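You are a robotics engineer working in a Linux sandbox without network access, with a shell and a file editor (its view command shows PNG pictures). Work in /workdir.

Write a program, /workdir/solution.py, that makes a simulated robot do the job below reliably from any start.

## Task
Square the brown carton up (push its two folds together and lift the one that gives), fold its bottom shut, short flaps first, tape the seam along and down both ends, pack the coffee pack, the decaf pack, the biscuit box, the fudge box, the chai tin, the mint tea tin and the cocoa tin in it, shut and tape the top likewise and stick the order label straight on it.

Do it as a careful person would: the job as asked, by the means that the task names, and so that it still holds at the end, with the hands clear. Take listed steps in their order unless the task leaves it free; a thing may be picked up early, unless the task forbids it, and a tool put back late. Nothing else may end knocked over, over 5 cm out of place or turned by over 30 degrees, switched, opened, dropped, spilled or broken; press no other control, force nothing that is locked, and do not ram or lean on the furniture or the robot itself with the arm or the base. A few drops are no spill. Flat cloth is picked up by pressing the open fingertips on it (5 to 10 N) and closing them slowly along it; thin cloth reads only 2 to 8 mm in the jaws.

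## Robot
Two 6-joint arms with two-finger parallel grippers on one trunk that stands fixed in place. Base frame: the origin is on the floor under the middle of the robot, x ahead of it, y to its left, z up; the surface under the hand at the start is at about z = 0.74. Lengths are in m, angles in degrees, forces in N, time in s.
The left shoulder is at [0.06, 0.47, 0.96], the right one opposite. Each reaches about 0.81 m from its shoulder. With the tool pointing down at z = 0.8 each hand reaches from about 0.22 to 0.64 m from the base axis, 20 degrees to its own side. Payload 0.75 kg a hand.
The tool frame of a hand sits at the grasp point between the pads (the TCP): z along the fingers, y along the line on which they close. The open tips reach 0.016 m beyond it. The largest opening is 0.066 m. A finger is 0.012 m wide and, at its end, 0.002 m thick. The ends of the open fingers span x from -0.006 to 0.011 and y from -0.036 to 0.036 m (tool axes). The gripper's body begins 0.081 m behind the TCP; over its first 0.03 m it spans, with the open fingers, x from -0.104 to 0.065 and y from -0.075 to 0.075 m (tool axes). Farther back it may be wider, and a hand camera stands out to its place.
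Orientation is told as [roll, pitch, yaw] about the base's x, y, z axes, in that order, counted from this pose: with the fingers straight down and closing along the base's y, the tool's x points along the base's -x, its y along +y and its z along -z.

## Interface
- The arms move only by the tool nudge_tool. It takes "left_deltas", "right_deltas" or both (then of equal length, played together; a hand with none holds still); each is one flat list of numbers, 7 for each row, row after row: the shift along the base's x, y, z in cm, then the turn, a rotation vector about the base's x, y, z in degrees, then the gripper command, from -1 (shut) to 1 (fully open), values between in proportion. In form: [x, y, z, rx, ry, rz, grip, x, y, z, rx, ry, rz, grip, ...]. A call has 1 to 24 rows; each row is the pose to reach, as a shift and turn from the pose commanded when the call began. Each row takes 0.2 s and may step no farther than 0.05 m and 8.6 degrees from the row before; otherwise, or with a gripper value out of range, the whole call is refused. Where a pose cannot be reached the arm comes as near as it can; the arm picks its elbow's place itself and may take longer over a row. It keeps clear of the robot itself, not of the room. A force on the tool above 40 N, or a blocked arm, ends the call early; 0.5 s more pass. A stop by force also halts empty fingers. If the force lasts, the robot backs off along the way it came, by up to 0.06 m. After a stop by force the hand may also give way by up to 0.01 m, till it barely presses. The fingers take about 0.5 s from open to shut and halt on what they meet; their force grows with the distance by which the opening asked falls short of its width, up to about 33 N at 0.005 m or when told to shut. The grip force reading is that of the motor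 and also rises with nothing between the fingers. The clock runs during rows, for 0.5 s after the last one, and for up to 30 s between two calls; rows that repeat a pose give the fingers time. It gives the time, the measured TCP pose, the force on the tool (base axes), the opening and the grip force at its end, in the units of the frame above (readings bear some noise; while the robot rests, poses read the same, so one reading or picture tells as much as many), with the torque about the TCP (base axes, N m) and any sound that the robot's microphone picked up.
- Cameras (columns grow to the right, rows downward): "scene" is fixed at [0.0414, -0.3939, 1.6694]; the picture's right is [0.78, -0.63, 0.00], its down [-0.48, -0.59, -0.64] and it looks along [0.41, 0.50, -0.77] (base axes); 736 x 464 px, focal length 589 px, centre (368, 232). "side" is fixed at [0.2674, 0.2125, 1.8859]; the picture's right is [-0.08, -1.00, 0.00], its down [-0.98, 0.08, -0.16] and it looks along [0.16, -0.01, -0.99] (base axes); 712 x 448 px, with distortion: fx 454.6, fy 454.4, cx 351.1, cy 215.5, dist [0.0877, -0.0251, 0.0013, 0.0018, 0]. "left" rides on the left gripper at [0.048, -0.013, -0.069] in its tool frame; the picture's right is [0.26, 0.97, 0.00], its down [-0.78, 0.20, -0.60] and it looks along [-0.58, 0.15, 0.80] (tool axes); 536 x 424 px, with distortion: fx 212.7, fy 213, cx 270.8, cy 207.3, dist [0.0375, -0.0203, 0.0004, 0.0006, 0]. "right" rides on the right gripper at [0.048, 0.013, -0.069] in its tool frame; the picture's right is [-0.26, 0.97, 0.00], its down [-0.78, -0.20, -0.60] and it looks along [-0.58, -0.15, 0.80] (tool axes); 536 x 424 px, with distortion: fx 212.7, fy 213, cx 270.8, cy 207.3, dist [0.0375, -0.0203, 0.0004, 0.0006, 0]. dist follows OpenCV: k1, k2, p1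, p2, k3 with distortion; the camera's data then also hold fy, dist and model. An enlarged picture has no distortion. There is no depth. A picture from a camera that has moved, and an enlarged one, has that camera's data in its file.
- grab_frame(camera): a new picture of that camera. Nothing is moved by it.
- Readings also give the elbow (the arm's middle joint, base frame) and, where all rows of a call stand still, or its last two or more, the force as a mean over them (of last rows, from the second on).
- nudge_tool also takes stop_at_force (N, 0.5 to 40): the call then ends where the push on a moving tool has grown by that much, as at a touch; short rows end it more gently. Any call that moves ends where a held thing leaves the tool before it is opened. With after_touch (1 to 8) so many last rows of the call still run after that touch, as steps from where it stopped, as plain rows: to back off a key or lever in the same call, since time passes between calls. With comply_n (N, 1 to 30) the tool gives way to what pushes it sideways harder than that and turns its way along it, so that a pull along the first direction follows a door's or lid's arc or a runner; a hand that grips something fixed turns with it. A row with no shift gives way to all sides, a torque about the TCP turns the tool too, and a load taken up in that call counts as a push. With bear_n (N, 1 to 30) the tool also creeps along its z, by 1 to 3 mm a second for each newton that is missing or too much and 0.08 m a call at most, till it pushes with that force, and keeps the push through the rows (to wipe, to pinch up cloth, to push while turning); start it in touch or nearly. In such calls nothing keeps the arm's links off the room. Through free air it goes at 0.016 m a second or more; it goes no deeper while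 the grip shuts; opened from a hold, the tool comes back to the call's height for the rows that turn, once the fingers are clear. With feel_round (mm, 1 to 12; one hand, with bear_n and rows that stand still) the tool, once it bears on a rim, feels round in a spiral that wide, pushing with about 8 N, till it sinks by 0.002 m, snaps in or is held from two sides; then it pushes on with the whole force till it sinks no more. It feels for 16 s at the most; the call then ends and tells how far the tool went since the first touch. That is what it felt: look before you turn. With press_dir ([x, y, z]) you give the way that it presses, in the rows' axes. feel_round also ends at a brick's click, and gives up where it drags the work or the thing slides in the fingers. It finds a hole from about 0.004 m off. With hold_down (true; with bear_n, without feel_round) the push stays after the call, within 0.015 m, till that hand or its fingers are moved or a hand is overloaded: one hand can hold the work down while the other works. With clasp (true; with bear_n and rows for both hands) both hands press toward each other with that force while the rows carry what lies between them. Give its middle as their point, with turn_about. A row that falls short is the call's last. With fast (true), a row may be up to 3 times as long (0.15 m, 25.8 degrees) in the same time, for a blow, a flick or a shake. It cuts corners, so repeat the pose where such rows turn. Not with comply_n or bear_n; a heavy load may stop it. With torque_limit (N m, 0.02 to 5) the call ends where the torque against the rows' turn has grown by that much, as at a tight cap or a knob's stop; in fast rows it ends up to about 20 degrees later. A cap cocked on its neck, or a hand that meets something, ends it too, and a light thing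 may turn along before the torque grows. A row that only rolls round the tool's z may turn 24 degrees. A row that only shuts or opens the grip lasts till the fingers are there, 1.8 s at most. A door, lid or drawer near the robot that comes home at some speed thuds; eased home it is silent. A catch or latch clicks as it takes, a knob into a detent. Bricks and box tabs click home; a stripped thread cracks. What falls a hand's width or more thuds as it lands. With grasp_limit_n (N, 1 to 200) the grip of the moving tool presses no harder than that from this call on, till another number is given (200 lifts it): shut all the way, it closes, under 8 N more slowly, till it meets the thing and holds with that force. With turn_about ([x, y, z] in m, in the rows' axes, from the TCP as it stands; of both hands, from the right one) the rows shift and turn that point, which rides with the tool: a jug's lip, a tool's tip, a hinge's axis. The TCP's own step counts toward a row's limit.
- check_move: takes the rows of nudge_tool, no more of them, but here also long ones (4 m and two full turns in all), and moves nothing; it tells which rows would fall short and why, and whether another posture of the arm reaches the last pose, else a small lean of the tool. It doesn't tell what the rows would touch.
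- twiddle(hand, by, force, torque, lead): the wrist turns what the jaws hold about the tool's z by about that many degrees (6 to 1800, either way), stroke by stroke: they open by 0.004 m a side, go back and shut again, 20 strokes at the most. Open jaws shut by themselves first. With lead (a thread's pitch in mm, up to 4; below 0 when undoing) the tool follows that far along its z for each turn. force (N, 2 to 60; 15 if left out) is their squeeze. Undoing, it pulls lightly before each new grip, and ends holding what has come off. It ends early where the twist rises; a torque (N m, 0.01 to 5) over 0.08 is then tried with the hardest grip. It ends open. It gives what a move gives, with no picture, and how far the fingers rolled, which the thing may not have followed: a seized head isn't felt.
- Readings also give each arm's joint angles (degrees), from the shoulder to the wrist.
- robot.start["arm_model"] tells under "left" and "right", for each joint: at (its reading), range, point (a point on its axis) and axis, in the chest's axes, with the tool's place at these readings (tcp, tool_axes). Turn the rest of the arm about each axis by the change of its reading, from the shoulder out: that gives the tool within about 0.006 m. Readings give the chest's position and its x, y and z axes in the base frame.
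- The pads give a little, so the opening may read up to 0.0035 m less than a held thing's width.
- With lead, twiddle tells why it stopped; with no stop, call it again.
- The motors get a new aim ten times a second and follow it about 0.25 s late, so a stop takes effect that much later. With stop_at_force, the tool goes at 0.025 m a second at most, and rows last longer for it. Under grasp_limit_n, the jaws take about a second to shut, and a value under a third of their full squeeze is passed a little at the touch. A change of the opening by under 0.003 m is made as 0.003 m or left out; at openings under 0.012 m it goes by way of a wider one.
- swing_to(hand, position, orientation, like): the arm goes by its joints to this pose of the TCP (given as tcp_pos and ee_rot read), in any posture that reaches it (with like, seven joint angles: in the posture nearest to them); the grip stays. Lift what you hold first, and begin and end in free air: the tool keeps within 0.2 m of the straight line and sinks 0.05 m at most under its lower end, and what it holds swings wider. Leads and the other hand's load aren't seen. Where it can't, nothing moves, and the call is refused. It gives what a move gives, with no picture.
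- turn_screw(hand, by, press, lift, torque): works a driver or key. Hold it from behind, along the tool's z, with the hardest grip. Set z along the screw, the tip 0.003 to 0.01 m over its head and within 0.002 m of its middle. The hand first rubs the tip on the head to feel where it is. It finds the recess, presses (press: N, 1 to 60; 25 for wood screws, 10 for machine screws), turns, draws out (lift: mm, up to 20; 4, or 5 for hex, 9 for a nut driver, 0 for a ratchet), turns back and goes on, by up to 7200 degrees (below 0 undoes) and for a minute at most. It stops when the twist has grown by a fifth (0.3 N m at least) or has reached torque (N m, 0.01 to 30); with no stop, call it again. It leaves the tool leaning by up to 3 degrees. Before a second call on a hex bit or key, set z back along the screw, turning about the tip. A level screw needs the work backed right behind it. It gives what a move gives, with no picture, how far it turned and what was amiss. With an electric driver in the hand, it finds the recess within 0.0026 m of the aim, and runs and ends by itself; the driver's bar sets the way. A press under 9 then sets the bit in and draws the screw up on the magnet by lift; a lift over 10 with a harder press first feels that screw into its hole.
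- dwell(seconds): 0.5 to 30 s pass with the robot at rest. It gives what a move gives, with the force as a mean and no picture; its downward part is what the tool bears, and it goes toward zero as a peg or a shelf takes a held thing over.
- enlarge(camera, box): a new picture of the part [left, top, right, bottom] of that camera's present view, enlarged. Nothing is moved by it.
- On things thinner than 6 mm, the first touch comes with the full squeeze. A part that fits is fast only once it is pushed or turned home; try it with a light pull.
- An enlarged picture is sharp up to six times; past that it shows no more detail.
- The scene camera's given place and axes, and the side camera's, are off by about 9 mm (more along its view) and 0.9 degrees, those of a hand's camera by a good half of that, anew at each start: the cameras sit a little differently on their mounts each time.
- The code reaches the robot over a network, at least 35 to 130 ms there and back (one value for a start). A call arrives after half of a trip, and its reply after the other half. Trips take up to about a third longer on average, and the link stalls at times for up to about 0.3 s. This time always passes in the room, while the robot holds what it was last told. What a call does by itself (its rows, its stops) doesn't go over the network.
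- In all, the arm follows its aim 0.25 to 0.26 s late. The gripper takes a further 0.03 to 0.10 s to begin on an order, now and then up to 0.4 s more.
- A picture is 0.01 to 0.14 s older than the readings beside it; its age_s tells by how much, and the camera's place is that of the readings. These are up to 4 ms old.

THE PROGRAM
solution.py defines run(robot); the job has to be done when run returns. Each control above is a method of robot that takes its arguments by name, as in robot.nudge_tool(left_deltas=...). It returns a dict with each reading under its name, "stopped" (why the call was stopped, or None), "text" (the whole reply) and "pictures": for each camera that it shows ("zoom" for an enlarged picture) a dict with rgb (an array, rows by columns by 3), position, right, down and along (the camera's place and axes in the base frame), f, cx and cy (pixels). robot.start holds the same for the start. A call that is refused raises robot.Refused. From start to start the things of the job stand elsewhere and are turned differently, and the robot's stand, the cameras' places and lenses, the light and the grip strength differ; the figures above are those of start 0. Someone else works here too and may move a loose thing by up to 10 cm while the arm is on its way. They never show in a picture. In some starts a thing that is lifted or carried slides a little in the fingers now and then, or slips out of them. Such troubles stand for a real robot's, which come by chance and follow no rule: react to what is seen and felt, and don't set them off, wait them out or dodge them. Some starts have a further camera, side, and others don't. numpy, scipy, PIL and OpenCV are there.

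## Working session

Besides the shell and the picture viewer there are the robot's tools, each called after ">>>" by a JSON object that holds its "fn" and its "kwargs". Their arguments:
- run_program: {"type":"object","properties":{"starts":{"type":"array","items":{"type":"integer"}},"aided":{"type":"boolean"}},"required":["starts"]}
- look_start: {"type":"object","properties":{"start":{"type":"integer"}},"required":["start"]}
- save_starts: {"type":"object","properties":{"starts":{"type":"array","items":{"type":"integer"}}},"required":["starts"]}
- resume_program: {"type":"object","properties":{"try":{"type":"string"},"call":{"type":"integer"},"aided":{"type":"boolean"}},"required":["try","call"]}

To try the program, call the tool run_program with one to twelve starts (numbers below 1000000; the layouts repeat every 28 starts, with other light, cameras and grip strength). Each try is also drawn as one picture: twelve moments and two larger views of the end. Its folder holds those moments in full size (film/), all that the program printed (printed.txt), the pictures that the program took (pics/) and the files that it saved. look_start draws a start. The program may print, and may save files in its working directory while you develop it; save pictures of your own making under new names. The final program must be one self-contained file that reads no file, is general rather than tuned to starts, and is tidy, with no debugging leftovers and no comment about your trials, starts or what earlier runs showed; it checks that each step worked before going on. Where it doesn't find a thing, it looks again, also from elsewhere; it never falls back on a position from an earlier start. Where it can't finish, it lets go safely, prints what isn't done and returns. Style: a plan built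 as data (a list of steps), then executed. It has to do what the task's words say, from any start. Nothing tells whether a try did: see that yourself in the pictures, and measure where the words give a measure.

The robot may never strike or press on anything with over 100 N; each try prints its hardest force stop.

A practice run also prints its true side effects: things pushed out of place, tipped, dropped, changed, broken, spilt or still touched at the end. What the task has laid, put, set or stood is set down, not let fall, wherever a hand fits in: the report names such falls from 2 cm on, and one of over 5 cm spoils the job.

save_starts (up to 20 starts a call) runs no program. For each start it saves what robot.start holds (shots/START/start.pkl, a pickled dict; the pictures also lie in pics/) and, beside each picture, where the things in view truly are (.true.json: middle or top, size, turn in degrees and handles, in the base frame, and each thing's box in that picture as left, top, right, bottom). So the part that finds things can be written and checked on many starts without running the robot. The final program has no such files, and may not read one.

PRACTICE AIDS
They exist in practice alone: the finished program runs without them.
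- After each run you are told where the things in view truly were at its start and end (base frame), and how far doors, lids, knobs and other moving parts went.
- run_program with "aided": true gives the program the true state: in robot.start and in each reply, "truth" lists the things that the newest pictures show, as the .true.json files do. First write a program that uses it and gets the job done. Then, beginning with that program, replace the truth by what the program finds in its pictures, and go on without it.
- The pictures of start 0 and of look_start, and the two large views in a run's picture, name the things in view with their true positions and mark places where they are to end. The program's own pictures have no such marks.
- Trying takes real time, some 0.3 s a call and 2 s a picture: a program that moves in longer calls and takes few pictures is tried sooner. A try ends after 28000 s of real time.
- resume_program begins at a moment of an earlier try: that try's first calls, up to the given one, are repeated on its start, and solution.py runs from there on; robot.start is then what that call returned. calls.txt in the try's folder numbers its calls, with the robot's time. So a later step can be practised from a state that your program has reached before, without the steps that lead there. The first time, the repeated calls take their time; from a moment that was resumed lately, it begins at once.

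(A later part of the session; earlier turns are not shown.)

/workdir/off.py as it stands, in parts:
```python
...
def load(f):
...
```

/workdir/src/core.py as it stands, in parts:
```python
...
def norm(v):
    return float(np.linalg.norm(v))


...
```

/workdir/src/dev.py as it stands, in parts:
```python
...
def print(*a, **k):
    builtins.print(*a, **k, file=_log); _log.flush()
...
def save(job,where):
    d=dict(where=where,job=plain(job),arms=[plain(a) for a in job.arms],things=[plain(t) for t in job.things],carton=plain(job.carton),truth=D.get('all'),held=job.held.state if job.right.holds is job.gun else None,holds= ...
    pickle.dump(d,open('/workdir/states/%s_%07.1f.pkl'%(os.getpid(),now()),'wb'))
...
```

View /workdir/runs/214_start82/film.png

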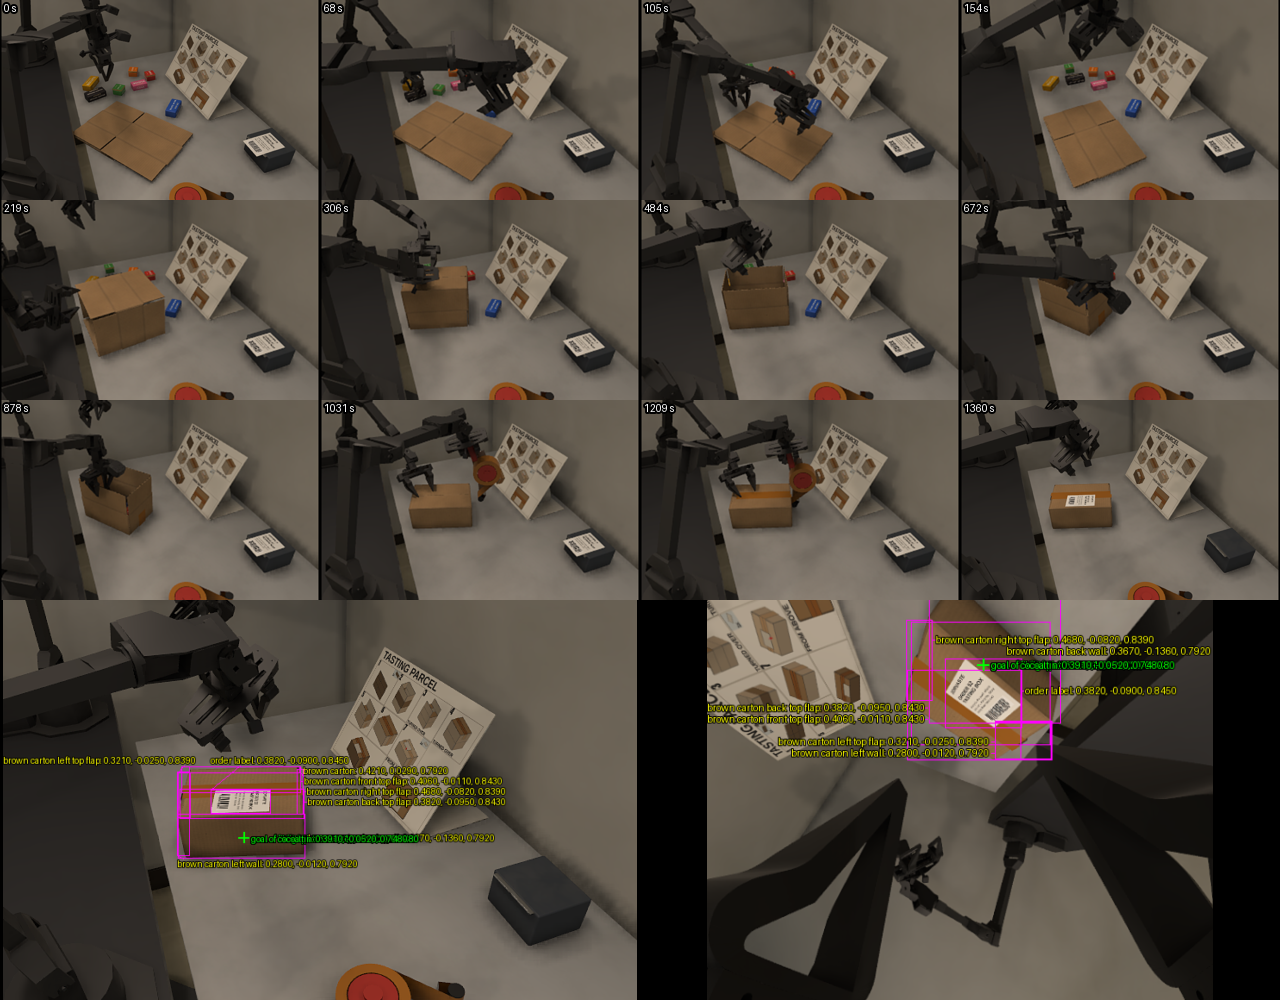

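```bash
cd /workdir; cat > /tmp/ends.py <<'E'
import sys,glob
from PIL import Image, ImageDraw
R=sys.argv[1]
ds=sorted(glob.glob('/workdir/runs/%s_*'%R),key=lambda d:int(d.split('start')[1]))
W,H=490,310
M=Image.new('RGB',(3*W,((len(ds)+2)//3)*H))
for i,d in enumerate(ds):
    f=sorted(glob.glob(d+'/film/*'))
    im=Image.open(f[-1]).convert('RGB').resize((W,H),Image.LANCZOS)
    ImageDraw.Draw(im).text((4,4),d.split('/')[-1],fill=(255,255,0))
    M.paste(im,((i%3)*W,(i//3)*H))
M.save('/workdir/v/a.png')
E
./py /tmp/ends.py 214; cat src/tape.py
```

```text
# ---------------------------------------------------------------- the job: taping

GUN_HANDLE = vec(-0.052, -0.017, 0.029)
GUN_GRIP = Pose(GUN_HANDLE, tool_axes(lean(48, 0), -Y))
ROLLER = 0.012  # its radius
TAIL = 0.043  # how far the tape goes down each end


class HeldGun(Thing):
    """The gun in a hand; its state is how far it has slid and turned in the fingers."""

    def __init__(self, gun, arm):
        super().__init__(gun.name, gun.parts, gun.blocks)
        self.gun, self.arm = gun, arm
        self.arrange(np.zeros(6))

    def arrange(self, state):
        self.state = np.array(state, float)
        self.arm.carry(self.gun, GUN_GRIP.inv() @ Pose(GUN_HANDLE + state[:3], from_turn(state[3:])) @ Pose(-GUN_HANDLE))
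        self.pose = self.arm.pose @ self.arm.in_hand

    def hand_for(self, top, x, z, pitch):
        """The tool pose that has the gun upright over the seam, nose down by a pitch, with its roller at x, z."""
        return top @ Pose((x, 0, z), rot(Y, pitch) @ rot(X, 90)) @ Pose(-self.gun.contact) @ self.arm.in_hand.inv()


class Taper(Folder):
    """Works the tape gun."""

    def ways_to_gun(self, pose):
        """The hand's poses, by height, over its pose at the lying gun, as they are or a little askew or ahead: (score, poses)."""
        for twist, ahead in product(range(-12, 13, 2), (0, 0.005, 0.01, 0.015)):
            over = lambda height, low=pose.turned(Z, twist).shifted(ahead * X): low.shifted(height * Z)
            yield less(ease(self.right, [over(0.09), over(0)], enough=4), abs(twist) / 5 + ahead / 0.008), over

    def over_gun(self, pose):
        return best_of(self.ways_to_gun(pose), "reach the gun")

    def can_take_gun(self):
        """Whether the hand gets at the lying gun's handle, and the gun lies clear of the carton."""
        pose, room = self.gun.pose @ GUN_GRIP, self.rig.clearance(self.right, 0.052, self.obstacles(self.gun)[1:])
        return any(score is not None and room(over(0)) > 0.003 for score, over in self.ways_to_gun(pose))

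    def drag_gun(self):
        """Takes the gun by its handle in whatever way the hand gets at it, and draws it toward its place."""
        rig, right, gun = self.rig, self.right, self.gun

        def ways():
            """The gun's free ways, with what they cost: it turns early or late, wholly or in part, and goes over what it can't go round."""
            blocks, miss, t = self.obstacles(gun)[1:], wrap(self.gun_home - gun.state), np.linspace(0, 1, 9)
            for share, late, lift in product((1, 0.7, 0.4), (1, 2, 0.5), (0.003, 0.085)):
                places = gun.state + miss * np.column_stack([t ** (1 / late), t ** (1 / late), share * t ** late])
                way = [Pose(vec(x, y, TABLE + lift), rot(Z, yaw)) for x, y, yaw in places]
                gaps = [min(gap_to(blocks, [pose @ ball[:3]]) - ball[3] for ball in gun.balls) for pose in way]
                if min(gaps) > min(0.005, gaps[0] - 0.004):
                    yield 8 * (1 - share) + 60 * lift - min(np.mean(gaps), 0.04) / 0.02, [gun.pose, *way, way[-1].shifted(-lift * Z)]

        def plan():
            options, room = [], rig.clearance(right, 0.052, self.obstacles(gun)[1:])
            for (cost, way), back, tilt, roll in product(ways(), (0, 0.04, 0.08), (48, 25, 0, -20), (1, -1)):
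                grip = Pose(GUN_HANDLE - back * X, tool_axes(lean(tilt, 0), roll * Y))
                hand = [(way[0] @ grip).shifted(0.06 * Z)] + [pose @ grip for pose in way] + [(way[-1] @ grip).shifted(0.07 * Z)]
                if ease(right, hand) and (back == 0 or way[1].p[2] < TABLE + 0.01):
                    options.append((less(ease(right, hand, room, 6), cost + back / 0.02), (grip, hand)))
            grip, hand = best_of(options, "reach the gun")
            return {right: hand[:1]}, (grip, hand)

        grip, (_, _, *hand, away) = self.approach(gun, plan)
        rig.move(right, (gun.pose @ grip).shifted(0.03 * Z), gun.pose @ grip, grip=jaws(0.052), speed=0.08)
        self.grip_gun()
        rig.push(right, *hand[1:], spin=20)
        rig.grip(right, 0.052)
        rig.move(right, away, grip=1)
        gun.arrange(place_of(hand[-1] @ grip.inv()))
        self.find(gun)

    def grip_gun(self):
        if not 0.017 < self.rig.grip(self.right, 0, hold=4, grasp_limit_n=200) < 0.027:
            raise Failed("the gun's handle isn't between the fingers")

    def lay_gun(self):
        """Takes the gun, which has come to stand on its roller, by the top of its roll and tips it back onto its side."""
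        rig, right, gun = self.rig, self.right, self.gun

        def way(grip):
            ground, first = Pose(vec(*gun.state[:2], TABLE), rot(Z, gun.state[2])), gun.pose @ grip
            tipped = [first.turned(ground.R[:, 0], -angle, ground @ (0.025 * Y)).shifted(ground.R @ vec(0, -0.0008 * angle, 0.004)) for angle in (0, 30, 62)]
            return [first.back(0.06), first, *tipped, tipped[-1].back(0.07)]

        def plan():
            room = rig.clearance(right, 0.066, self.obstacles(gun))
            grips = [Pose((0.036, 0.0085, 0.029), tool_axes(rot(Z, tilt) @ -Y, roll * Z)).back(0.044) for tilt, roll in product((0, 20, -20, 40), (1, -1))]
            grip = best_of([(ease(right, way(grip), room), grip) for grip in grips], "lay the gun on its side")
            return {right: way(grip)[:1]}, grip

        _, first, *tipped, away = way(self.approach(gun, plan))
        rig.move(right, first, speed=0.08)
        if not 0.04 < rig.grip(right, 0, hold=4, grasp_limit_n=200) < 0.06:
            raise Failed("the gun's roll isn't between the fingers")
        rig.push(right, *tipped, spin=25)
        rig.grip(right, 0.066)
        rig.push(right, away)
        gun.rest("flat")
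        self.find(gun)
        if gun.stance != "flat":
            raise Failed("the gun doesn't tip over")

    def take_gun(self):
        rig, right, gun = self.rig, self.right, self.gun
        if gun.stance != "flat":
            self.lay_gun()
        for _ in range(3):
            if not (self.is_gun_back() or self.can_take_gun()):
                self.drag_gun()
        over = lambda height: self.over_gun(gun.pose @ GUN_GRIP)(height)
        self.approach(gun, lambda: ({right: [over(0.09), over(0.05)]}, None))
        rig.move(right, over(0.03), grip=jaws(0.052), speed=0.1)
        rig.move(right, over(0.0), speed=0.08)
        self.grip_gun()
        self.held, gun.on_table, gun.has_fallen = HeldGun(gun, right), False, False
        rig.push(right, right.aim.shifted(0.08 * Z), speed=0.1)
        self.check_gun()

    def sees_gun(self):
        """Looks how far the gun has slid and swung in the fingers; false if that can't be made out."""
        views, held, fits = [self.rig.look(self.right)], self.held, []
        known = held.state
        for slide in (0, 0.008, -0.008, 0.016):
            for swing in (0, 7, -7, -14):
                held.arrange(known + vec(slide, 0, 0, 0, swing, 0))
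                fits.append((refine(views, held, (0.01, 0.001, 0.005, 1.5, 8, 2)), held.state))
        fit, state = max(fits, key=lambda fit: fit[0])
        held.arrange(state if fit > 0.5 else known)
        return fit > 0.5

    def check_gun(self):
        if not self.sees_gun():
            raise Failed("the gun isn't in the hand as it should be")

    def put_gun(self):
        """Lays the gun back where it was found."""
        rig, right, gun = self.rig, self.right, self.gun
        over = lambda height: self.over_gun(gun.pose @ Pose(-self.held.state[0] * X) @ GUN_GRIP)(height)
        for _ in range(3):
            if self.is_gun_back():
                return
            if gun.on_table:
                self.take_gun()
            gun.arrange(self.gun_home)
            rig.travel({right: [over(0.06)]}, speed=0.15, spin=30)
            gun.has_fallen = not self.sees_gun()
            rig.move(right, over(0.018), speed=0.1)
            rig.settle(right, within=0.003)
            self.set_down(right, over(0.002), 0.052)
            rig.move(right, right.aim.shifted(0.07 * Z), grip=1)
            if not self.confirm(gun, [rig.look(right)]):
                self.find(gun)
        raise Failed("the gun isn't back in its place")

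    def is_gun_back(self):
        gun = self.gun
        return gun.on_table and not gun.has_fallen and np.all(np.abs(wrap(gun.state - self.gun_home)) < (0.03, 0.025, 18))

    def roll(self, way, normal=Z, force=0.0, trim=0.0):
        """Rolls the gun through points (x, z, pitch) on a face of the carton, steering it onto the middle and, on a wall, to its height.

        The load is trimmed by up to so many newtons to keep up the force.
        """
        rig, left, right, top = self.rig, self.left, self.right, self.carton.top
        for point in way:
            push = -(force + self.extra) * top.R @ normal
            rig.follow({right: [self.held.hand_for(top, *point).shifted(top.R @ self.veer)], left: [self.holding]}, speed=0.06, spin=25,
                       touching=self.arms, loads={right: push, left: -16 * Z - 0.3 * push * vec(1, 1, 0)})
            self.extra = np.clip(self.extra + 0.5 * (force - right.felt() @ top.R @ normal), -0.4 * trim, trim)
            miss = (top.inv() @ right.pose @ right.contact - point[1] * Z) * vec(0, 1, abs(normal[0]))
            self.veer = np.clip(self.veer - 0.6 * miss, -0.012, 0.012)

    def ease_off(self, point):
        self.extra, self.veer = 0.0, np.zeros(3)
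        self.roll([point])

    def hop(self, *way):
        """Takes the gun through the air to its next face."""
        self.extra, self.veer = 0.0, np.zeros(3)
        self.rig.move(self.right, *[self.held.hand_for(self.carton.top, *point) for point in way], speed=0.08, spin=25)
        self.check_gun()
        self.rig.move(self.right, self.held.hand_for(self.carton.top, *way[-1]))
        self.rig.settle(self.right, within=0.003)

    def tape(self):
        """Runs the tape up the far end, along the seam and down the near end, and cuts it there."""
        rig, left, right, top = self.rig, self.left, self.right, self.carton.top
        wall, along = LENGTH / 2 + BOARD + ROLLER, lambda *xs: [(x, ROLLER + BOARD / 2, np.interp(x, [-0.115, 0.115], [35, 60])) for x in xs]
        rig.travel({right: [self.held.hand_for(top, wall + 0.03, 0.0, 72)]}, speed=0.15, spin=30)
        self.hop((wall + 0.02, 0.008 - TAIL, 78))
        rig.sounds.clear()
        for force in (1, 2, 4, 6.5, 9, 9, 10.5, 12):
            self.roll([(wall, 0.004 - TAIL, 78)], X, force)
            if "rip" in rig.sounds:
                break
            self.check_gun()
        else:
            self.ease_off((wall + 0.02, 0.004 - TAIL, 78))
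            raise Failed("the tape doesn't take on the far end")
        self.roll([(wall, 0.006 - TAIL, 78), (wall, -0.024, 78), (wall, -0.008, 76)], X, max(force, 9))
        self.ease_off((wall + 0.002, -0.004, 74))
        self.hop((wall + 0.002, 0.022, 68), (0.112, 0.022, 60))
        self.roll(along(0.11, 0.11, 0.085, 0.06, 0.04), Z, 9, 6)
        self.holding = top @ fingertip(vec(-0.02, 0.062, 0), tool_axes(lean(45, -90), -X))
        rig.move(left, left.aim.shifted(0.02 * Z), self.holding.shifted(0.03 * Z + 0.02 * top.R[:, 1]), self.holding.shifted(0.012 * Z), speed=0.1)
        self.roll(along(0.04, 0.01, -0.02, -0.05, -0.08, -0.104), Z, 9, 6)
        self.ease_off((-0.116, 0.018, 34))
        self.hop((-wall - 0.012, 0.018, 33), (-wall - 0.012, -0.014, 30))
        self.roll([(-wall, z, 30) for z in (-0.014, -0.016, -0.028, 0.005 - TAIL)], -X, 7, 2)
        is_cut = lambda: rig.sounds[-1] == "snap"
        for pitch, force in ((36, 4), (42, 4), (48, 4), (53, 5), (58, 6.5), (63, 8), (66, 9.5), (66, 11)):
            if not is_cut():
                self.roll([(-wall, 0.012 - TAIL, pitch)], -X, force)
        self.ease_off((-wall - 0.03, -TAIL, 50))
        rig.move(right, self.held.hand_for(top, -wall - 0.03, 0.04, 50), speed=0.1)
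        if not is_cut():
            raise Failed("the tape isn't cut")
        rig.move(left, left.aim.shifted(0.02 * Z), left.aim.back(0.08).shifted(0.03 * Z))
        self.stand_back(left)

    def is_taped(self):
        """Whether the upper flaps lie shut, with tape along the seam and down both ends."""
        views, top = self.watch(), self.carton.top
        if not self.are_folded(LONG, 77) or taped_share(views, top, SEAM) < 0.85:
            return False
        for end in (1, -1):
            line = [(end * (LENGTH / 2 + BOARD), 0, z) for z in np.linspace(-0.012, -0.03, 7)]
            pose = self.rig.vantage(self.right, top @ line[3], [top @ vec(end * x, -y, z) for x, y, z in
                                                                ((0.25, 0.06, 0.12), (0.22, 0.1, 0.1), (0.2, 0.1, 0.16), (0.19, 0.15, 0.2))])
            if pose:
                self.rig.travel({self.right: [pose, pose]})
                views = [self.rig.look(self.right)]
            if taped_share(views, top, line) < 0.6:
                return False
        return True
```

View /workdir/v/a.png

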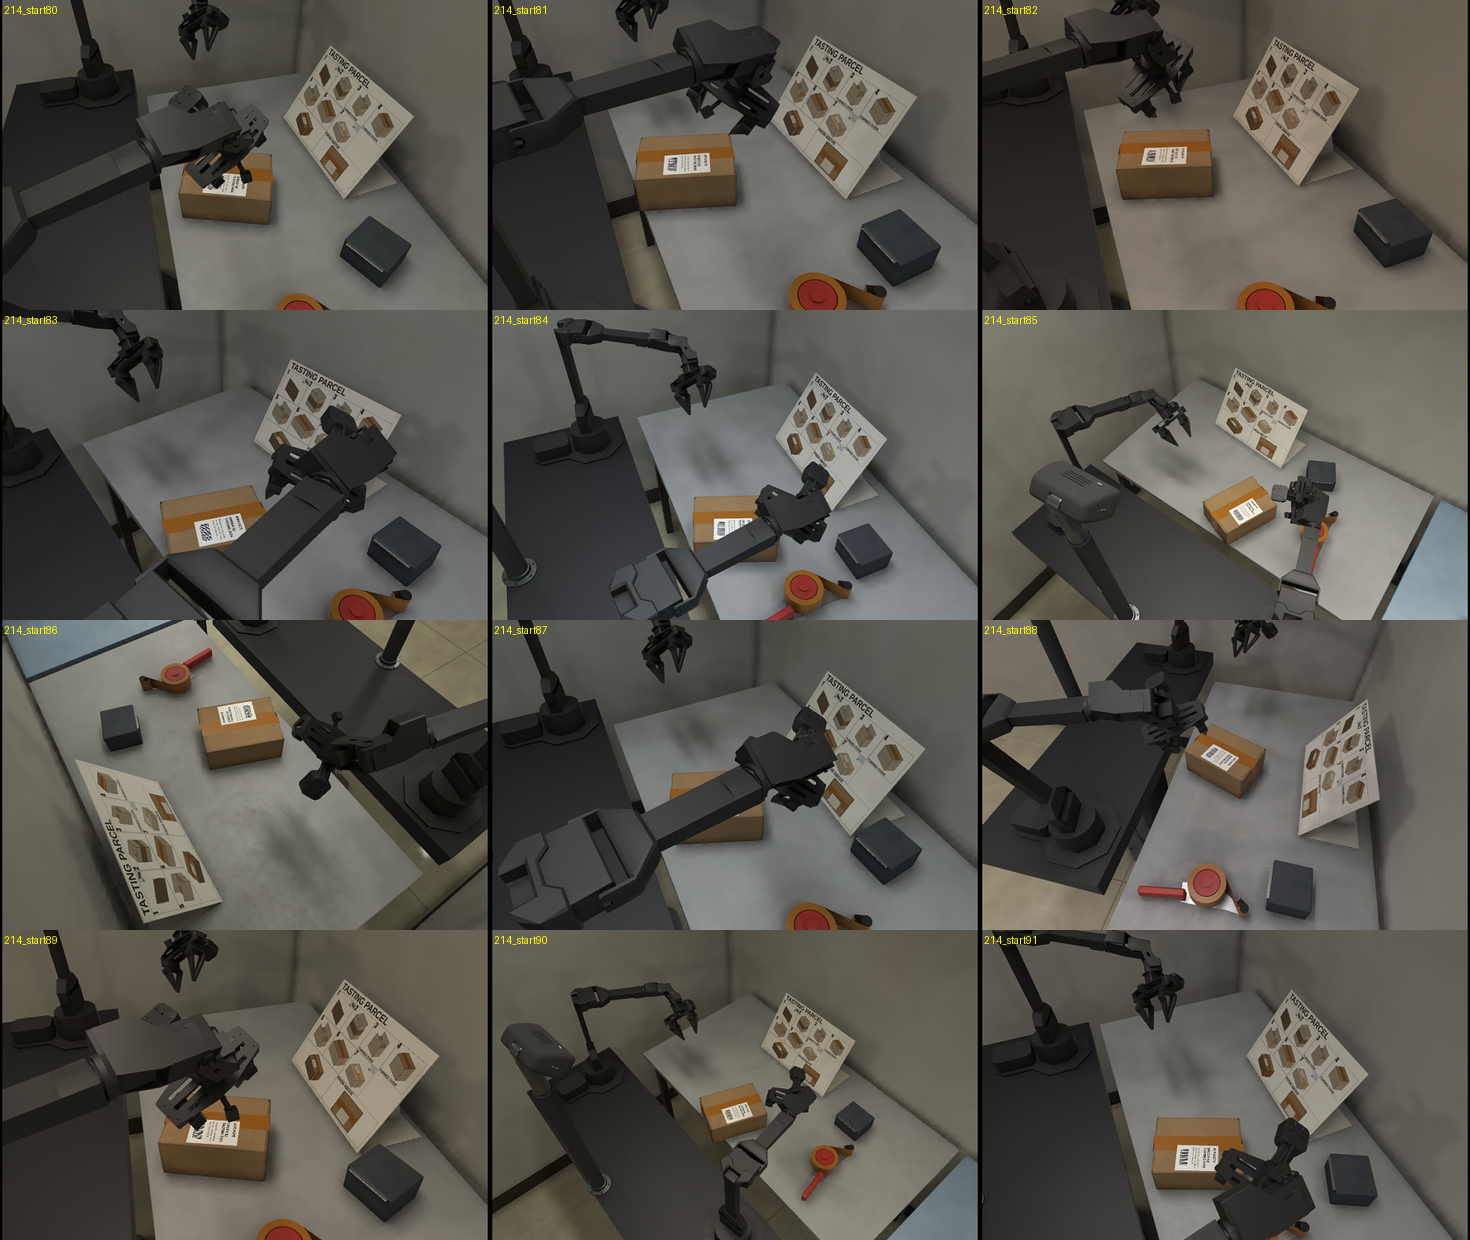

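```bash
cd /workdir; ls runs/214_start80/pics | tail -12; cat runs/214_start80/pics/$(ls runs/214_start80/pics | grep json | tail -1); cat src/label.py; tail -5 runs/214_start80/calls.txt
```

```text
734_right.json
734_right.png
735_right.json
735_right.png
742_right.json
742_right.png
746_left.json
746_left.png
762_left.json
762_left.png
763_right.json
763_right.png
{"position": [0.353, -0.3555, 1.1384], "right": [-0.9516, -0.107, -0.2884], "down": [-0.3074, 0.3654, 0.8786], "along": [0.0115, 0.9246, -0.3805], "f": 212.7, "cx": 270.8, "cy": 207.3, "fy": 213.0, "dist": [0.0375, -0.0203, 0.0004, 0.0006, 0], "model": "radial", "age_s": 0.04}# ---------------------------------------------------------------- the job: the label

LABEL_PLACE = Pose((0, -0.04, BOARD / 2))  # on the carton's top, beside the seam
LABEL_BEND = vec(-0.019, 0, 0)  # where the label bends when its free end is raised


class Labeller(Packer):
    """Takes the label from its feeder and sticks it on."""

    is_laid = False

    def lookalikes(self):
        """Those and the label, once it hides a part of the carton."""
        return super().lookalikes() + ([self.carton.top @ LABEL_PLACE @ block((0.13, 0.09, 0.001))] if self.is_laid else [])

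    def take_label(self):
        """Pinches the label's free end, bending it up, and peels the label off its feeder."""
        rig, right, label = self.rig, self.right, self.label
        sheet = lambda short=0.0: label.pose @ Pose((-short, 0, label.size[2]))
        beside = lambda frame, grip, *way: [frame @ Pose((x, 0, z)) @ grip for x, z in way]
        coming, leaving = [(-0.08, 0.05), (-0.04, -0.012), (-0.004, -0.012)], [(-0.02, 0.004), (-0.07, 0.045), (-0.09, 0.105)]

        def plan():
            room, options = rig.clearance(right, 0.03, self.obstacles(label)), []
            for tilt, skew, roll in product((30, 35, 42), (10, -10, 20, -20, 30, -30), (1, -1)):
                grip = Pose(LABEL_BEND, rot(Y, tilt)) @ fingertip(-0.022 * X, rot(Z, skew) @ tool_axes(X, roll * Z))
                scores = [ease(right, beside(sheet(), grip, *coming, *leaving), room),
                          ease(right, beside(self.carton.top @ LABEL_PLACE, grip, (0.024, 0.1), (0, 0), (-0.06, 0.04)))]
                options.append((less(all(scores) and sum(scores) or None, abs(tilt - 35) / 3 + abs(skew) / 10), grip))
            grip = best_of(options, "take the label")
            return {right: beside(sheet(), grip, coming[0])}, grip

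        self.stand_back(self.left)
        grip = self.approach(label, plan)
        self.size_up_label()
        rig.move(right, right.aim, right.aim, *beside(sheet(), grip, coming[1]), grip=jaws(0.03), speed=0.1, grasp_limit_n=200)
        rig.settle(right)
        for short in (0, 0.01, 0.02):
            rig.move(right, *beside(sheet(short), grip, coming[2]), speed=0.05)
            rig.settle(right)
            rig.push(right, sheet(short) @ grip, grip=-1, hold=3)
            if right.opening < 0.003:
                right.carry(label, (Pose(label.size[2] * Z) @ grip).inv())
                return rig.push(right, *beside(sheet(short), grip, *leaving))
            rig.grip(right, 0.03)
        raise Failed("the fingers catch the label's feeder")

    def size_up_label(self):
        """Fits the label's height too to a close look, since at that slant a small error in the hand's height puts it far off."""
        label, known = self.label, self.label.state
        label.arrange(np.r_[known, 0])
        if refine([self.rig.look(self.right)], label, (0.03, 0.03, 6, 0.02)) < 0.7:
            label.arrange(known)
        label.state = label.state[:3]

    def has_label(self):
        """Whether the hand has pinched the label and the feeder shows it no more."""
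        known = self.label.state
        if refine([self.rig.look(self.right)], self.label) > 0.7:
            self.right.carry()
        self.label.arrange(known)
        return self.right.holds is self.label

    def finger_on_label(self, x, z=0.0):
        return self.carton.top @ LABEL_PLACE @ fingertip(vec(x, 0, z), tool_axes(lean(52, -80), -X))

    def lay_label(self):
        """Lays the hanging label down from its far end, and holds it with one finger while the other hand lets go."""
        rig, left, right, finger = self.rig, self.left, self.right, self.finger_on_label
        if not right.holds:
            return
        grip = Pose(-self.label.size[2] * Z) @ right.in_hand.inv()
        hand = lambda *way: [self.carton.top @ LABEL_PLACE @ Pose((x, 0, z)) @ grip for x, z in way]
        rig.travel({right: hand((0.024, 0.11))}, speed=0.15, spin=30)
        if not self.confirm(self.carton, [rig.look(left)]):
            self.watch(left)
        rig.move(right, *hand((0.024, 0.077)), speed=0.1)
        rig.settle(right)
        rig.push(right, *hand((0.024, 0.052), (0.008, 0.027), (-0.001, 0.007)))
        right.carry()
        self.is_laid = True
        rig.travel({left: [finger(0.03, 0.05), finger(0.03, 0.015)]}, grip=-1)
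        rig.settle(left)
        rig.push(left, finger(0.03), load=-8 * Z)
        rig.grip(right, 0.01, hold=2)
        rig.push(right, *hand((-0.016, 0.007), (-0.034, 0.009), (-0.064, 0.04)))
        rig.move(left, finger(0.03, 0.03))

    def smooth_label(self):
        rig, left, finger = self.rig, self.left, self.finger_on_label
        self.stand_back(self.right)
        rig.travel({left: [finger(0.045, 0.03), finger(0.045, 0.015)]}, grip=-1)
        rig.push(left, finger(0.045), finger(0.0), finger(-0.045), load=-8 * Z)
        rig.move(left, finger(-0.045, 0.05))

    def is_labelled(self):
        """Whether the label lies flat and straight on the carton's top."""
        self.stand_back(*self.arms)
        views, top = [self.rig.look(arm) for arm in self.arms], self.carton.top @ Pose(Z * BOARD / 2)
        stuck = order_label(top.p[2] - TABLE)
        if not self.pick_out(stuck, views, around(top.p, 0.1)):
            return False
        return abs(wrap(stuck.state[2] - self.carton.state[2], 90)) < 6
707 1114.4 s nudge_tool
708 1115.6 s nudge_tool
709 1118.3 s nudge_tool
710 1118.4 s grab_frame
711 1118.5 s grab_frame
```

```bash
cd /workdir; cat > /tmp/tails.py <<'E'
import sys,glob,json,numpy as np,cv2
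from PIL import Image, ImageDraw
R=sys.argv[1]; lo,hi=int(sys.argv[2]),int(sys.argv[3])
ds=sorted(glob.glob('/workdir/runs/%s_*'%R),key=lambda d:int(d.split('start')[1]))[lo:hi]
C=np.array([0.393,-0.053,0.84]); a=np.radians(-20); ex=np.array([np.cos(a),np.sin(a),0]); ey=np.array([-np.sin(a),np.cos(a),0])
S=230
rows=[]
for d in ds:
    row=[]
    for f in sorted(glob.glob(d+'/pics/*_right.json'),key=lambda f:int(f.split('/')[-1].split('_')[0])):
        j=json.load(open(f)); p=np.array(j['position']); rel=p-C; x,y,z=rel@ex,rel@ey,rel[2]
        for end in (1,-1):
            t=C+end*0.124*ex-np.array([0,0,0.035]); v=t-p; al=np.array(j['along'])
            if any(np.linalg.norm([x-end*X,y+Y,z-Z])<0.035 for X,Y,Z in ((0.25, 0.06, 0.12), (0.22, 0.1, 0.1), (0.2, 0.1, 0.16), (0.19, 0.15, 0.2))) and v@al/np.linalg.norm(v)>0.8:
                # rectify the end wall
                us=np.linspace(-0.1,0.1,S); zs=np.linspace(0.02,-0.11,int(S*0.65))
                P=C+end*0.124*ex+us[None,:,None]*ey*end+zs[:,None,None]*np.array([0,0,1.])
                Q=(P-p)@np.array([j['right'],j['down'],j['along']]).T
                K=np.array([[j['f'],0,j['cx']],[0,j['fy'],j['cy']],[0,0,1]])
                uv=cv2.projectPoints(Q.reshape(-1,3),np.zeros(3),np.zeros(3),K,np.array(j['dist'],float))[0].reshape(len(zs),S,2).astype(np.float32)
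                im=cv2.remap(np.array(Image.open(f[:-4]+'png').convert('RGB')),uv[...,0],uv[...,1],cv2.INTER_LINEAR)
                im=Image.fromarray(np.clip(im*1.7,0,255).astype(np.uint8)); ImageDraw.Draw(im).text((2,2),'%s #%s %s'%(d.split('start')[1],f.split('/')[-1].split('_')[0],'far' if end>0 else 'near'),fill=(255,255,0)); row.append(im)
    rows.append(row)
H=int(S*0.65); M=Image.new('RGB',(S*max(map(len,rows)),H*len(rows)))
for i,r in enumerate(rows):
    for k,im in enumerate(r): M.paste(im,(k*S,i*H))
M.save('/workdir/v/a.png'); print(M.size,[len(r) for r in rows])
E
./py /tmp/tails.py 214 0 12
```

```text
(1380, 1788) [2, 4, 6, 2, 2, 3, 3, 3, 2, 2, 3, 3]
```

View /workdir/v/a.png

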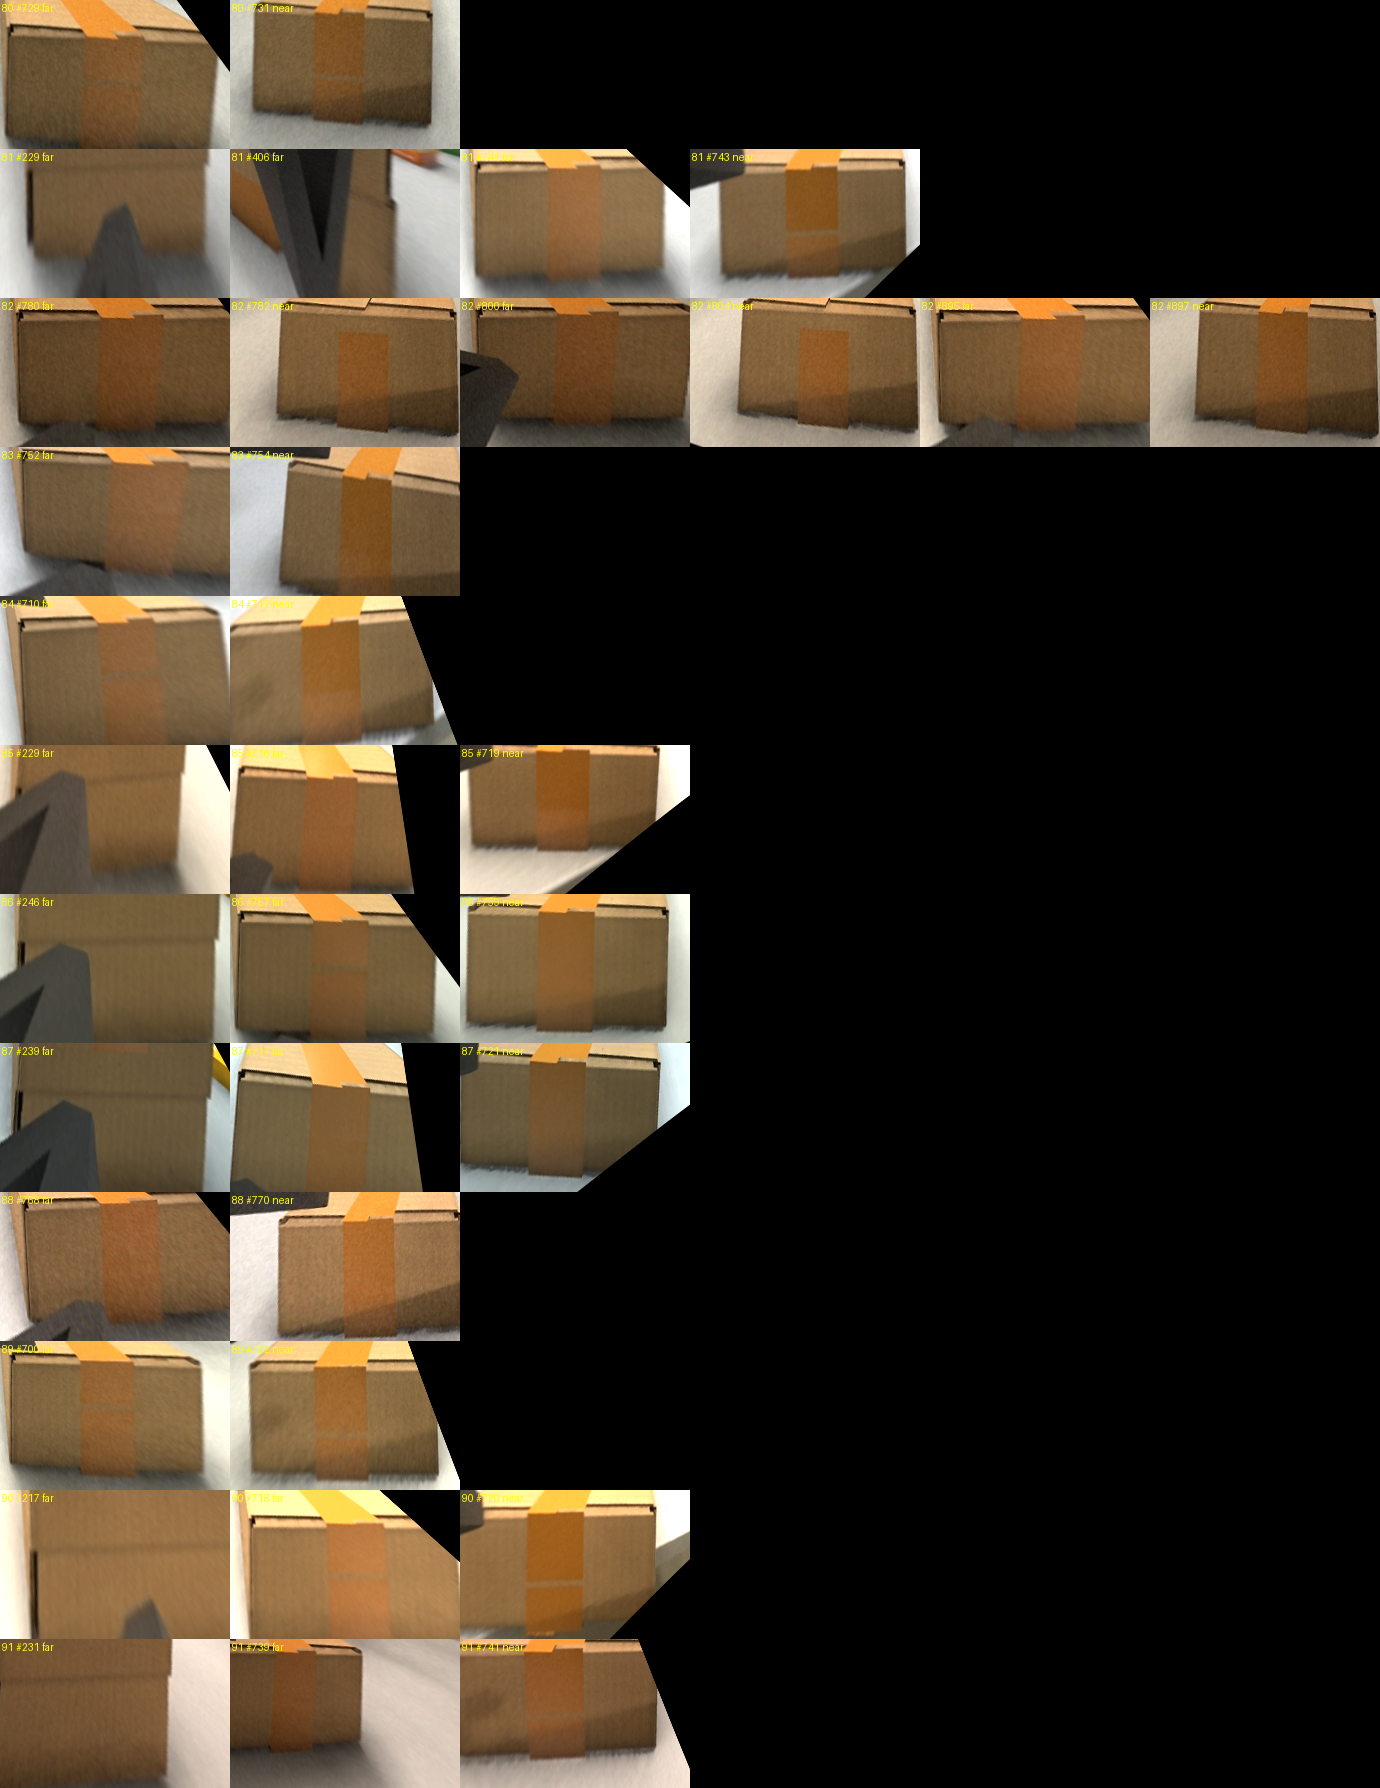

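```bash
cd /workdir; grep -n -i 'stop\|force\|snap\|rip' runs/214_start82/calls.txt | head; head -3 runs/214_start82/calls.txt; ./py - <<'E'
from PIL import Image
import glob
f=sorted(glob.glob('/workdir/runs/214_start82/film/*'))[-1]
im=Image.open(f); print(im.size)
im.crop((370,40,580,290)).resize((1050,1250),Image.LANCZOS).save('/workdir/v/a.png')
E
ls pics v | head -60
```

```text
1 3.8 s nudge_tool
2 3.9 s grab_frame
3 4.0 s grab_frame
(640, 400)
pics:

v:
a.png
b.png
m.png
scene6.png
side6.png
```

View /workdir/v/a.png

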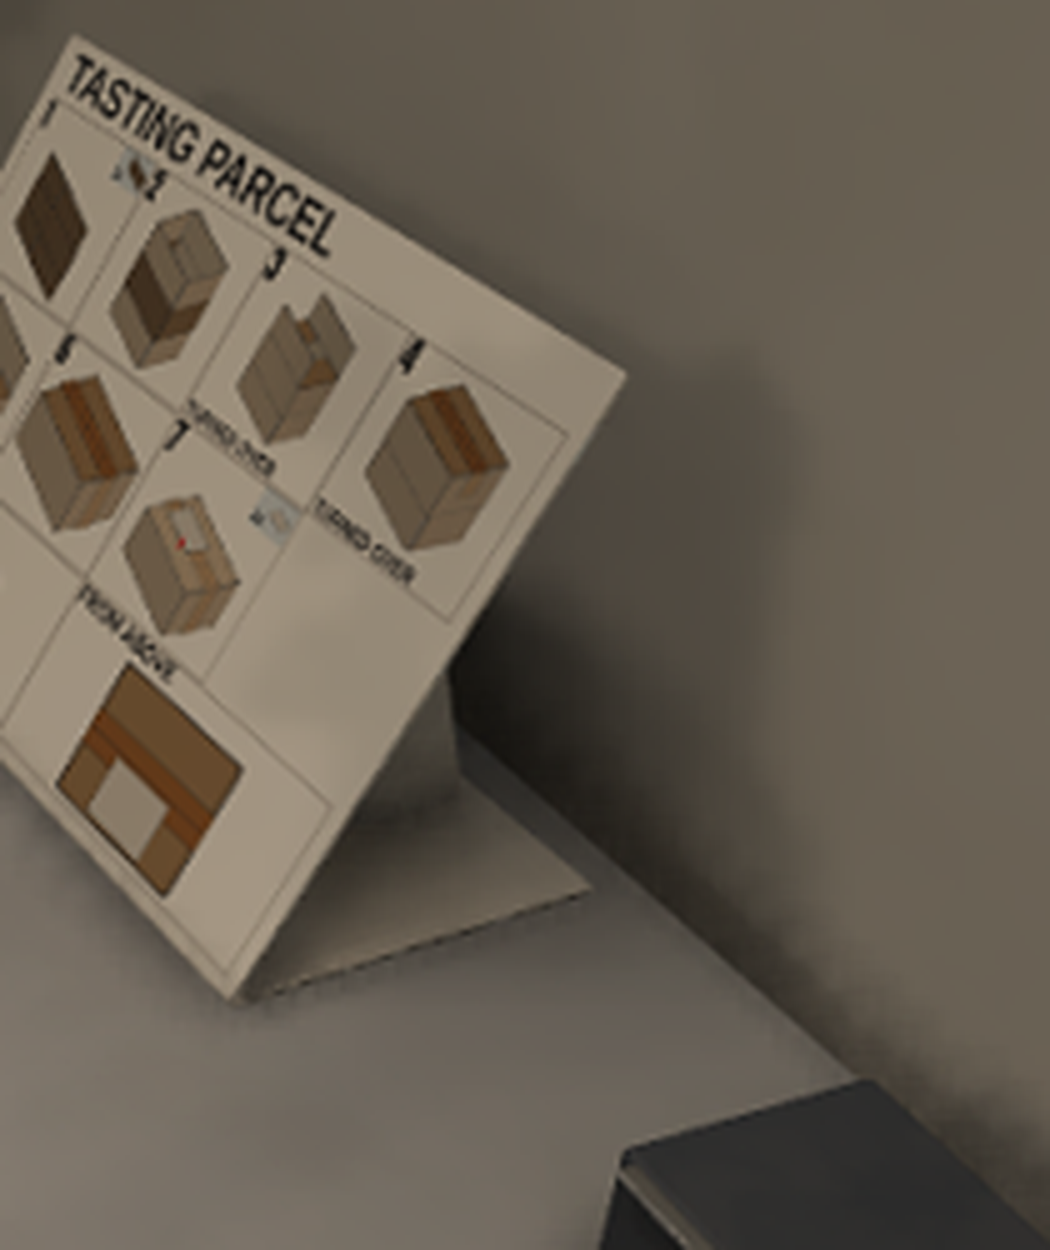

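```bash
cd /workdir; for d in $(ls -d runs/* | sort -t/ -k2 -n | tail -110); do [ -f $d/log.txt ] && n=$(grep -c 'heard: snap' $d/log.txt) && t=$(grep -c 'STEP.* tape ' $d/log.txt) && [ $n -gt 0 ] && echo -n "$(basename $d):$n/$t "; done; echo; grep -n 'heard\|sounds' src/dev.py src/rig.py; cat src/rig.py | sed -n 1,140p
```

```text
194_start57:2/2 194_start58:2/2 194_start59:2/2 194_start63:2/2 194_start65:2/2 194_start70:3/2 198_start21:1/1 198_start47:1/1 198_start48:1/1 198_start49:1/1 198_start50:1/1 198_start51:1/1 198_start60:1/1 198_start77:1/1 201_start105:2/2 201_start48:2/2 201_start61:2/2 201_start62:2/2 201_start64:3/2 201_start66:3/2 201_start76:3/2 201_start79:2/2 206_start17:2/2 206_start24:3/2 206_start25:2/2 206_start26:5/3 206_start7:2/2 208_start26:2/1 209_start26:1/1 210_start112:1/1 210_start113:1/1 210_start114:2/2 210_start115:2/2 210_start117:1/1 210_start118:2/2 210_start120:3/2 210_start121:2/2 210_start122:6/3 210_start123:2/2 210_start124:3/2 212_start112:3/2 212_start116:2/2 212_start117:3/2 212_start125:2/2 212_start126:2/2 212_start127:2/2 212_start128:2/2 212_start129:2/2 212_start130:1/1 212_start131:2/2 212_start132:2/2 212_start133:2/2 
src/dev.py:108:    extra = [l for l in reply['text'].split('\n') if not l.startswith(('time:', 'left_', 'right_', 'chest')) and 'joints allow' not in l and 'stops so far' not in l and l!='heard: rip']
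src/rig.py:27:        self.reply, self.sounds, self.deadline = robot.start, [], math.inf
src/rig.py:30:        """Takes in the readings and sounds of a reply; fails if the call was cut short."""
src/rig.py:32:        self.sounds += [sound for line in reply["text"].splitlines() if line.startswith("heard:") for sound in line[6:].replace(",", " ").split()]
# ---------------------------------------------------------------- moving

ROW_TIME, MOST_ROWS, ROW_LIMIT = 0.2, 24, vec(0.049, 8.5)
JOINT_SWEEP = vec(1, 1, 1, 0.6, 0.6, 0.55)  # how much each joint moves the hand, by comparison
EASY_RANGE = np.array([[-90, 110], [-60, 62], [50, 160], [-165, 165], [15, 118], [-168, 168]], float)


class Failed(Exception):
    """A step can't be done."""


class Overload(Failed):
    """A move was stopped by force; it has the rows that are left, {arm: [(pose, grip, force), ...]}."""

    def __init__(self, why, rows):
        super().__init__(why)
        self.rows = rows


class Rig:
    """Moves the two arms along paths of absolute poses."""

    def __init__(self, robot, obstacles):
        self.robot, self.obstacles = robot, obstacles
        self.left, self.right = Arm("left", robot.start), Arm("right", robot.start)
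        self.arms = [self.left, self.right]
        self.reply, self.sounds, self.deadline = robot.start, [], math.inf

    def take(self, reply):
        """Takes in the readings and sounds of a reply; fails if the call was cut short."""
        self.reply = reply
        self.sounds += [sound for line in reply["text"].splitlines() if line.startswith("heard:") for sound in line[6:].replace(",", " ").split()]
        for arm in self.arms:
            arm.read(reply)
        short = np.array(re.findall(r"short by ([\d.]+) m and ([\d.]+) degrees", reply["text"]), float).reshape(-1, 2)
        stopped = reply.get("stopped") or ("a pose was out of reach" if np.any(short > (0.012, 4)) else None)
        if stopped:
            for arm in self.arms:
                arm.aim, arm.sent, arm.sense, arm.load = arm.pose, arm.told, np.zeros(6), np.zeros(3)
            raise Failed(stopped)

    def allow(self, seconds):
        """Sets how long the arms may go on with what comes next."""
        self.deadline = self.reply["time"] + seconds

    def other(self, arm):
        return self.arms[arm is self.left]

    def wait(self, seconds):
        self.take(self.robot.dwell(seconds=seconds))

    def play(self, rows, touching=(), **options):
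        """Plays {arm: [(pose, grip, force), ...]}, all of one length."""
        orders = {}
        for arm, own in rows.items():
            q, orders[arm] = arm.posture(arm.aim if arm in touching else arm.pose, arm.joints), [arm.sent]
            for pose, _, force in own:
                order, q = arm.order(pose, force, q)
                orders[arm].append(order)
        steps = []
        for k in range(len(own)):
            n = math.ceil(max((np.array(o[k].gap(o[k + 1])) / ROW_LIMIT).max() for o in orders.values()) + 1e-9)
            steps += [(k, (i + 1) / n) for i in range(n)]
        size = math.ceil(len(steps) / math.ceil(len(steps) / MOST_ROWS))
        for first in range(0, len(steps), size):
            args = dict(options)
            for arm, own in rows.items():
                numbers = args[arm.name + "_deltas"] = []
                for k, share in steps[first:first + size]:
                    order = orders[arm][k].toward(orders[arm][k + 1], share)
                    numbers += map(float, [*(100 * (order.p - arm.sent.p)), *turn_of(order.R @ arm.sent.R.T), own[k][1]])
                arm.sent, (arm.aim, arm.grip, arm.load) = order, own[k]
            try:
                self.take(self.robot.nudge_tool(**args))
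            except Failed as stop:
                row = re.search(r"row (\d+).*force on the tool", str(stop))
                if not row:
                    raise
                k = steps[first + max(int(row[1]) - 2, 0)][0]
                raise Overload(str(stop), {arm: own[k:] for arm, own in rows.items()})
        for arm in rows:
            if arm not in touching:
                arm.learn_sag()

    def follow(self, paths, speed=0.2, spin=40.0, grips=None, loads=None, hold=0, tries=3, **options):
        """Moves arms in step through {arm: [pose, ...]}, at so many m/s and degrees/s at most.

        `grips` and `loads` give an arm's gripper command and the force with which it is to push, for all of its poses or for each.
        The joints' friction adds to the force that is read, so a push that is stopped by force goes on more gently.
        """
        rows = {arm: [] for arm in paths}
        legs = max(len(p) for p in paths.values())
        filled = lambda first, rest: [first] + list(rest) + [rest[-1]] * (legs - len(rest))
        way = {arm: filled(arm.aim, p) for arm, p in paths.items()}
        load = {arm: filled(arm.load, np.atleast_2d((loads or {}).get(arm, np.zeros(3)))) for arm in paths}
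        for k in range(legs):
            gaps = np.array([[*way[arm][k].gap(way[arm][k + 1]), norm(load[arm][k + 1] - load[arm][k])] for arm in paths])
            n = max(1, math.ceil((gaps / vec(speed, spin, 15.0)).max() / ROW_TIME - 1e-6))
            for arm in paths:
                grip = np.broadcast_to((grips or {}).get(arm, arm.grip), legs)[k]
                rows[arm] += [(way[arm][k].toward(way[arm][k + 1], t), grip, (1 - t) * load[arm][k] + t * load[arm][k + 1])
                              for t in np.arange(1, n + 1) / n]
        for r in rows.values():
            r += [r[-1]] * hold
        pushing = {arm: [(arm.aim, arm.grip, arm.load)] for arm in self.arms if arm.load.any()}
        try:
            self.play(rows, **options)
        except Overload as stop:
            if tries == 1 or not any(own[0][2].any() for own in stop.rows.values()):
                raise
            poses, grips, forces = ({arm: [row[k] for row in own] for arm, own in {**pushing, **stop.rows}.items()} for k in range(3))
            self.follow(poses, min(speed, 0.06), spin, grips, {arm: 0.85 * np.array(own) for arm, own in forces.items()},
                        tries=tries - 1, **{**options, "touching": list(poses)})

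    def move(self, arm, *poses, grip=None, load=None, **options):
        self.follow({arm: poses}, grips={} if grip is None else {arm: grip}, loads={} if load is None else {arm: load}, **options)

    def push(self, arm, *poses, speed=0.05, **options):
        """A move in touch with something."""
        self.move(arm, *poses, speed=speed, touching=[arm], **options)

    def settle(self, *arms, within=0.0015):
        """Trims free arms onto their aims."""
        for _ in range(3):
            off = [arm for arm in arms if norm(arm.aim.p - arm.pose.p) > within]
            if off:
                self.follow({arm: [arm.aim] for arm in off})

    def grip(self, arm, width, hold=3, **options):
        """Opens or shuts the jaws where they are; gives the opening that they reach."""
        self.push(arm, arm.aim, grip=jaws(width), load=arm.load, hold=hold, **options)
        return arm.opening

    def clearance(self, arm, opening, blocks=None):
        """A function that gives the free room round an arm at some joint angles, or at a pose.

        That is for the bare arm among some blocks, or else for the arm and its load among all there is.
        """
        other = self.other(arm)
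        others, radii = (np.zeros((0, 3)), np.zeros(0)) if blocks else other.balls(other.joints + other.offsets, other.opening)
```

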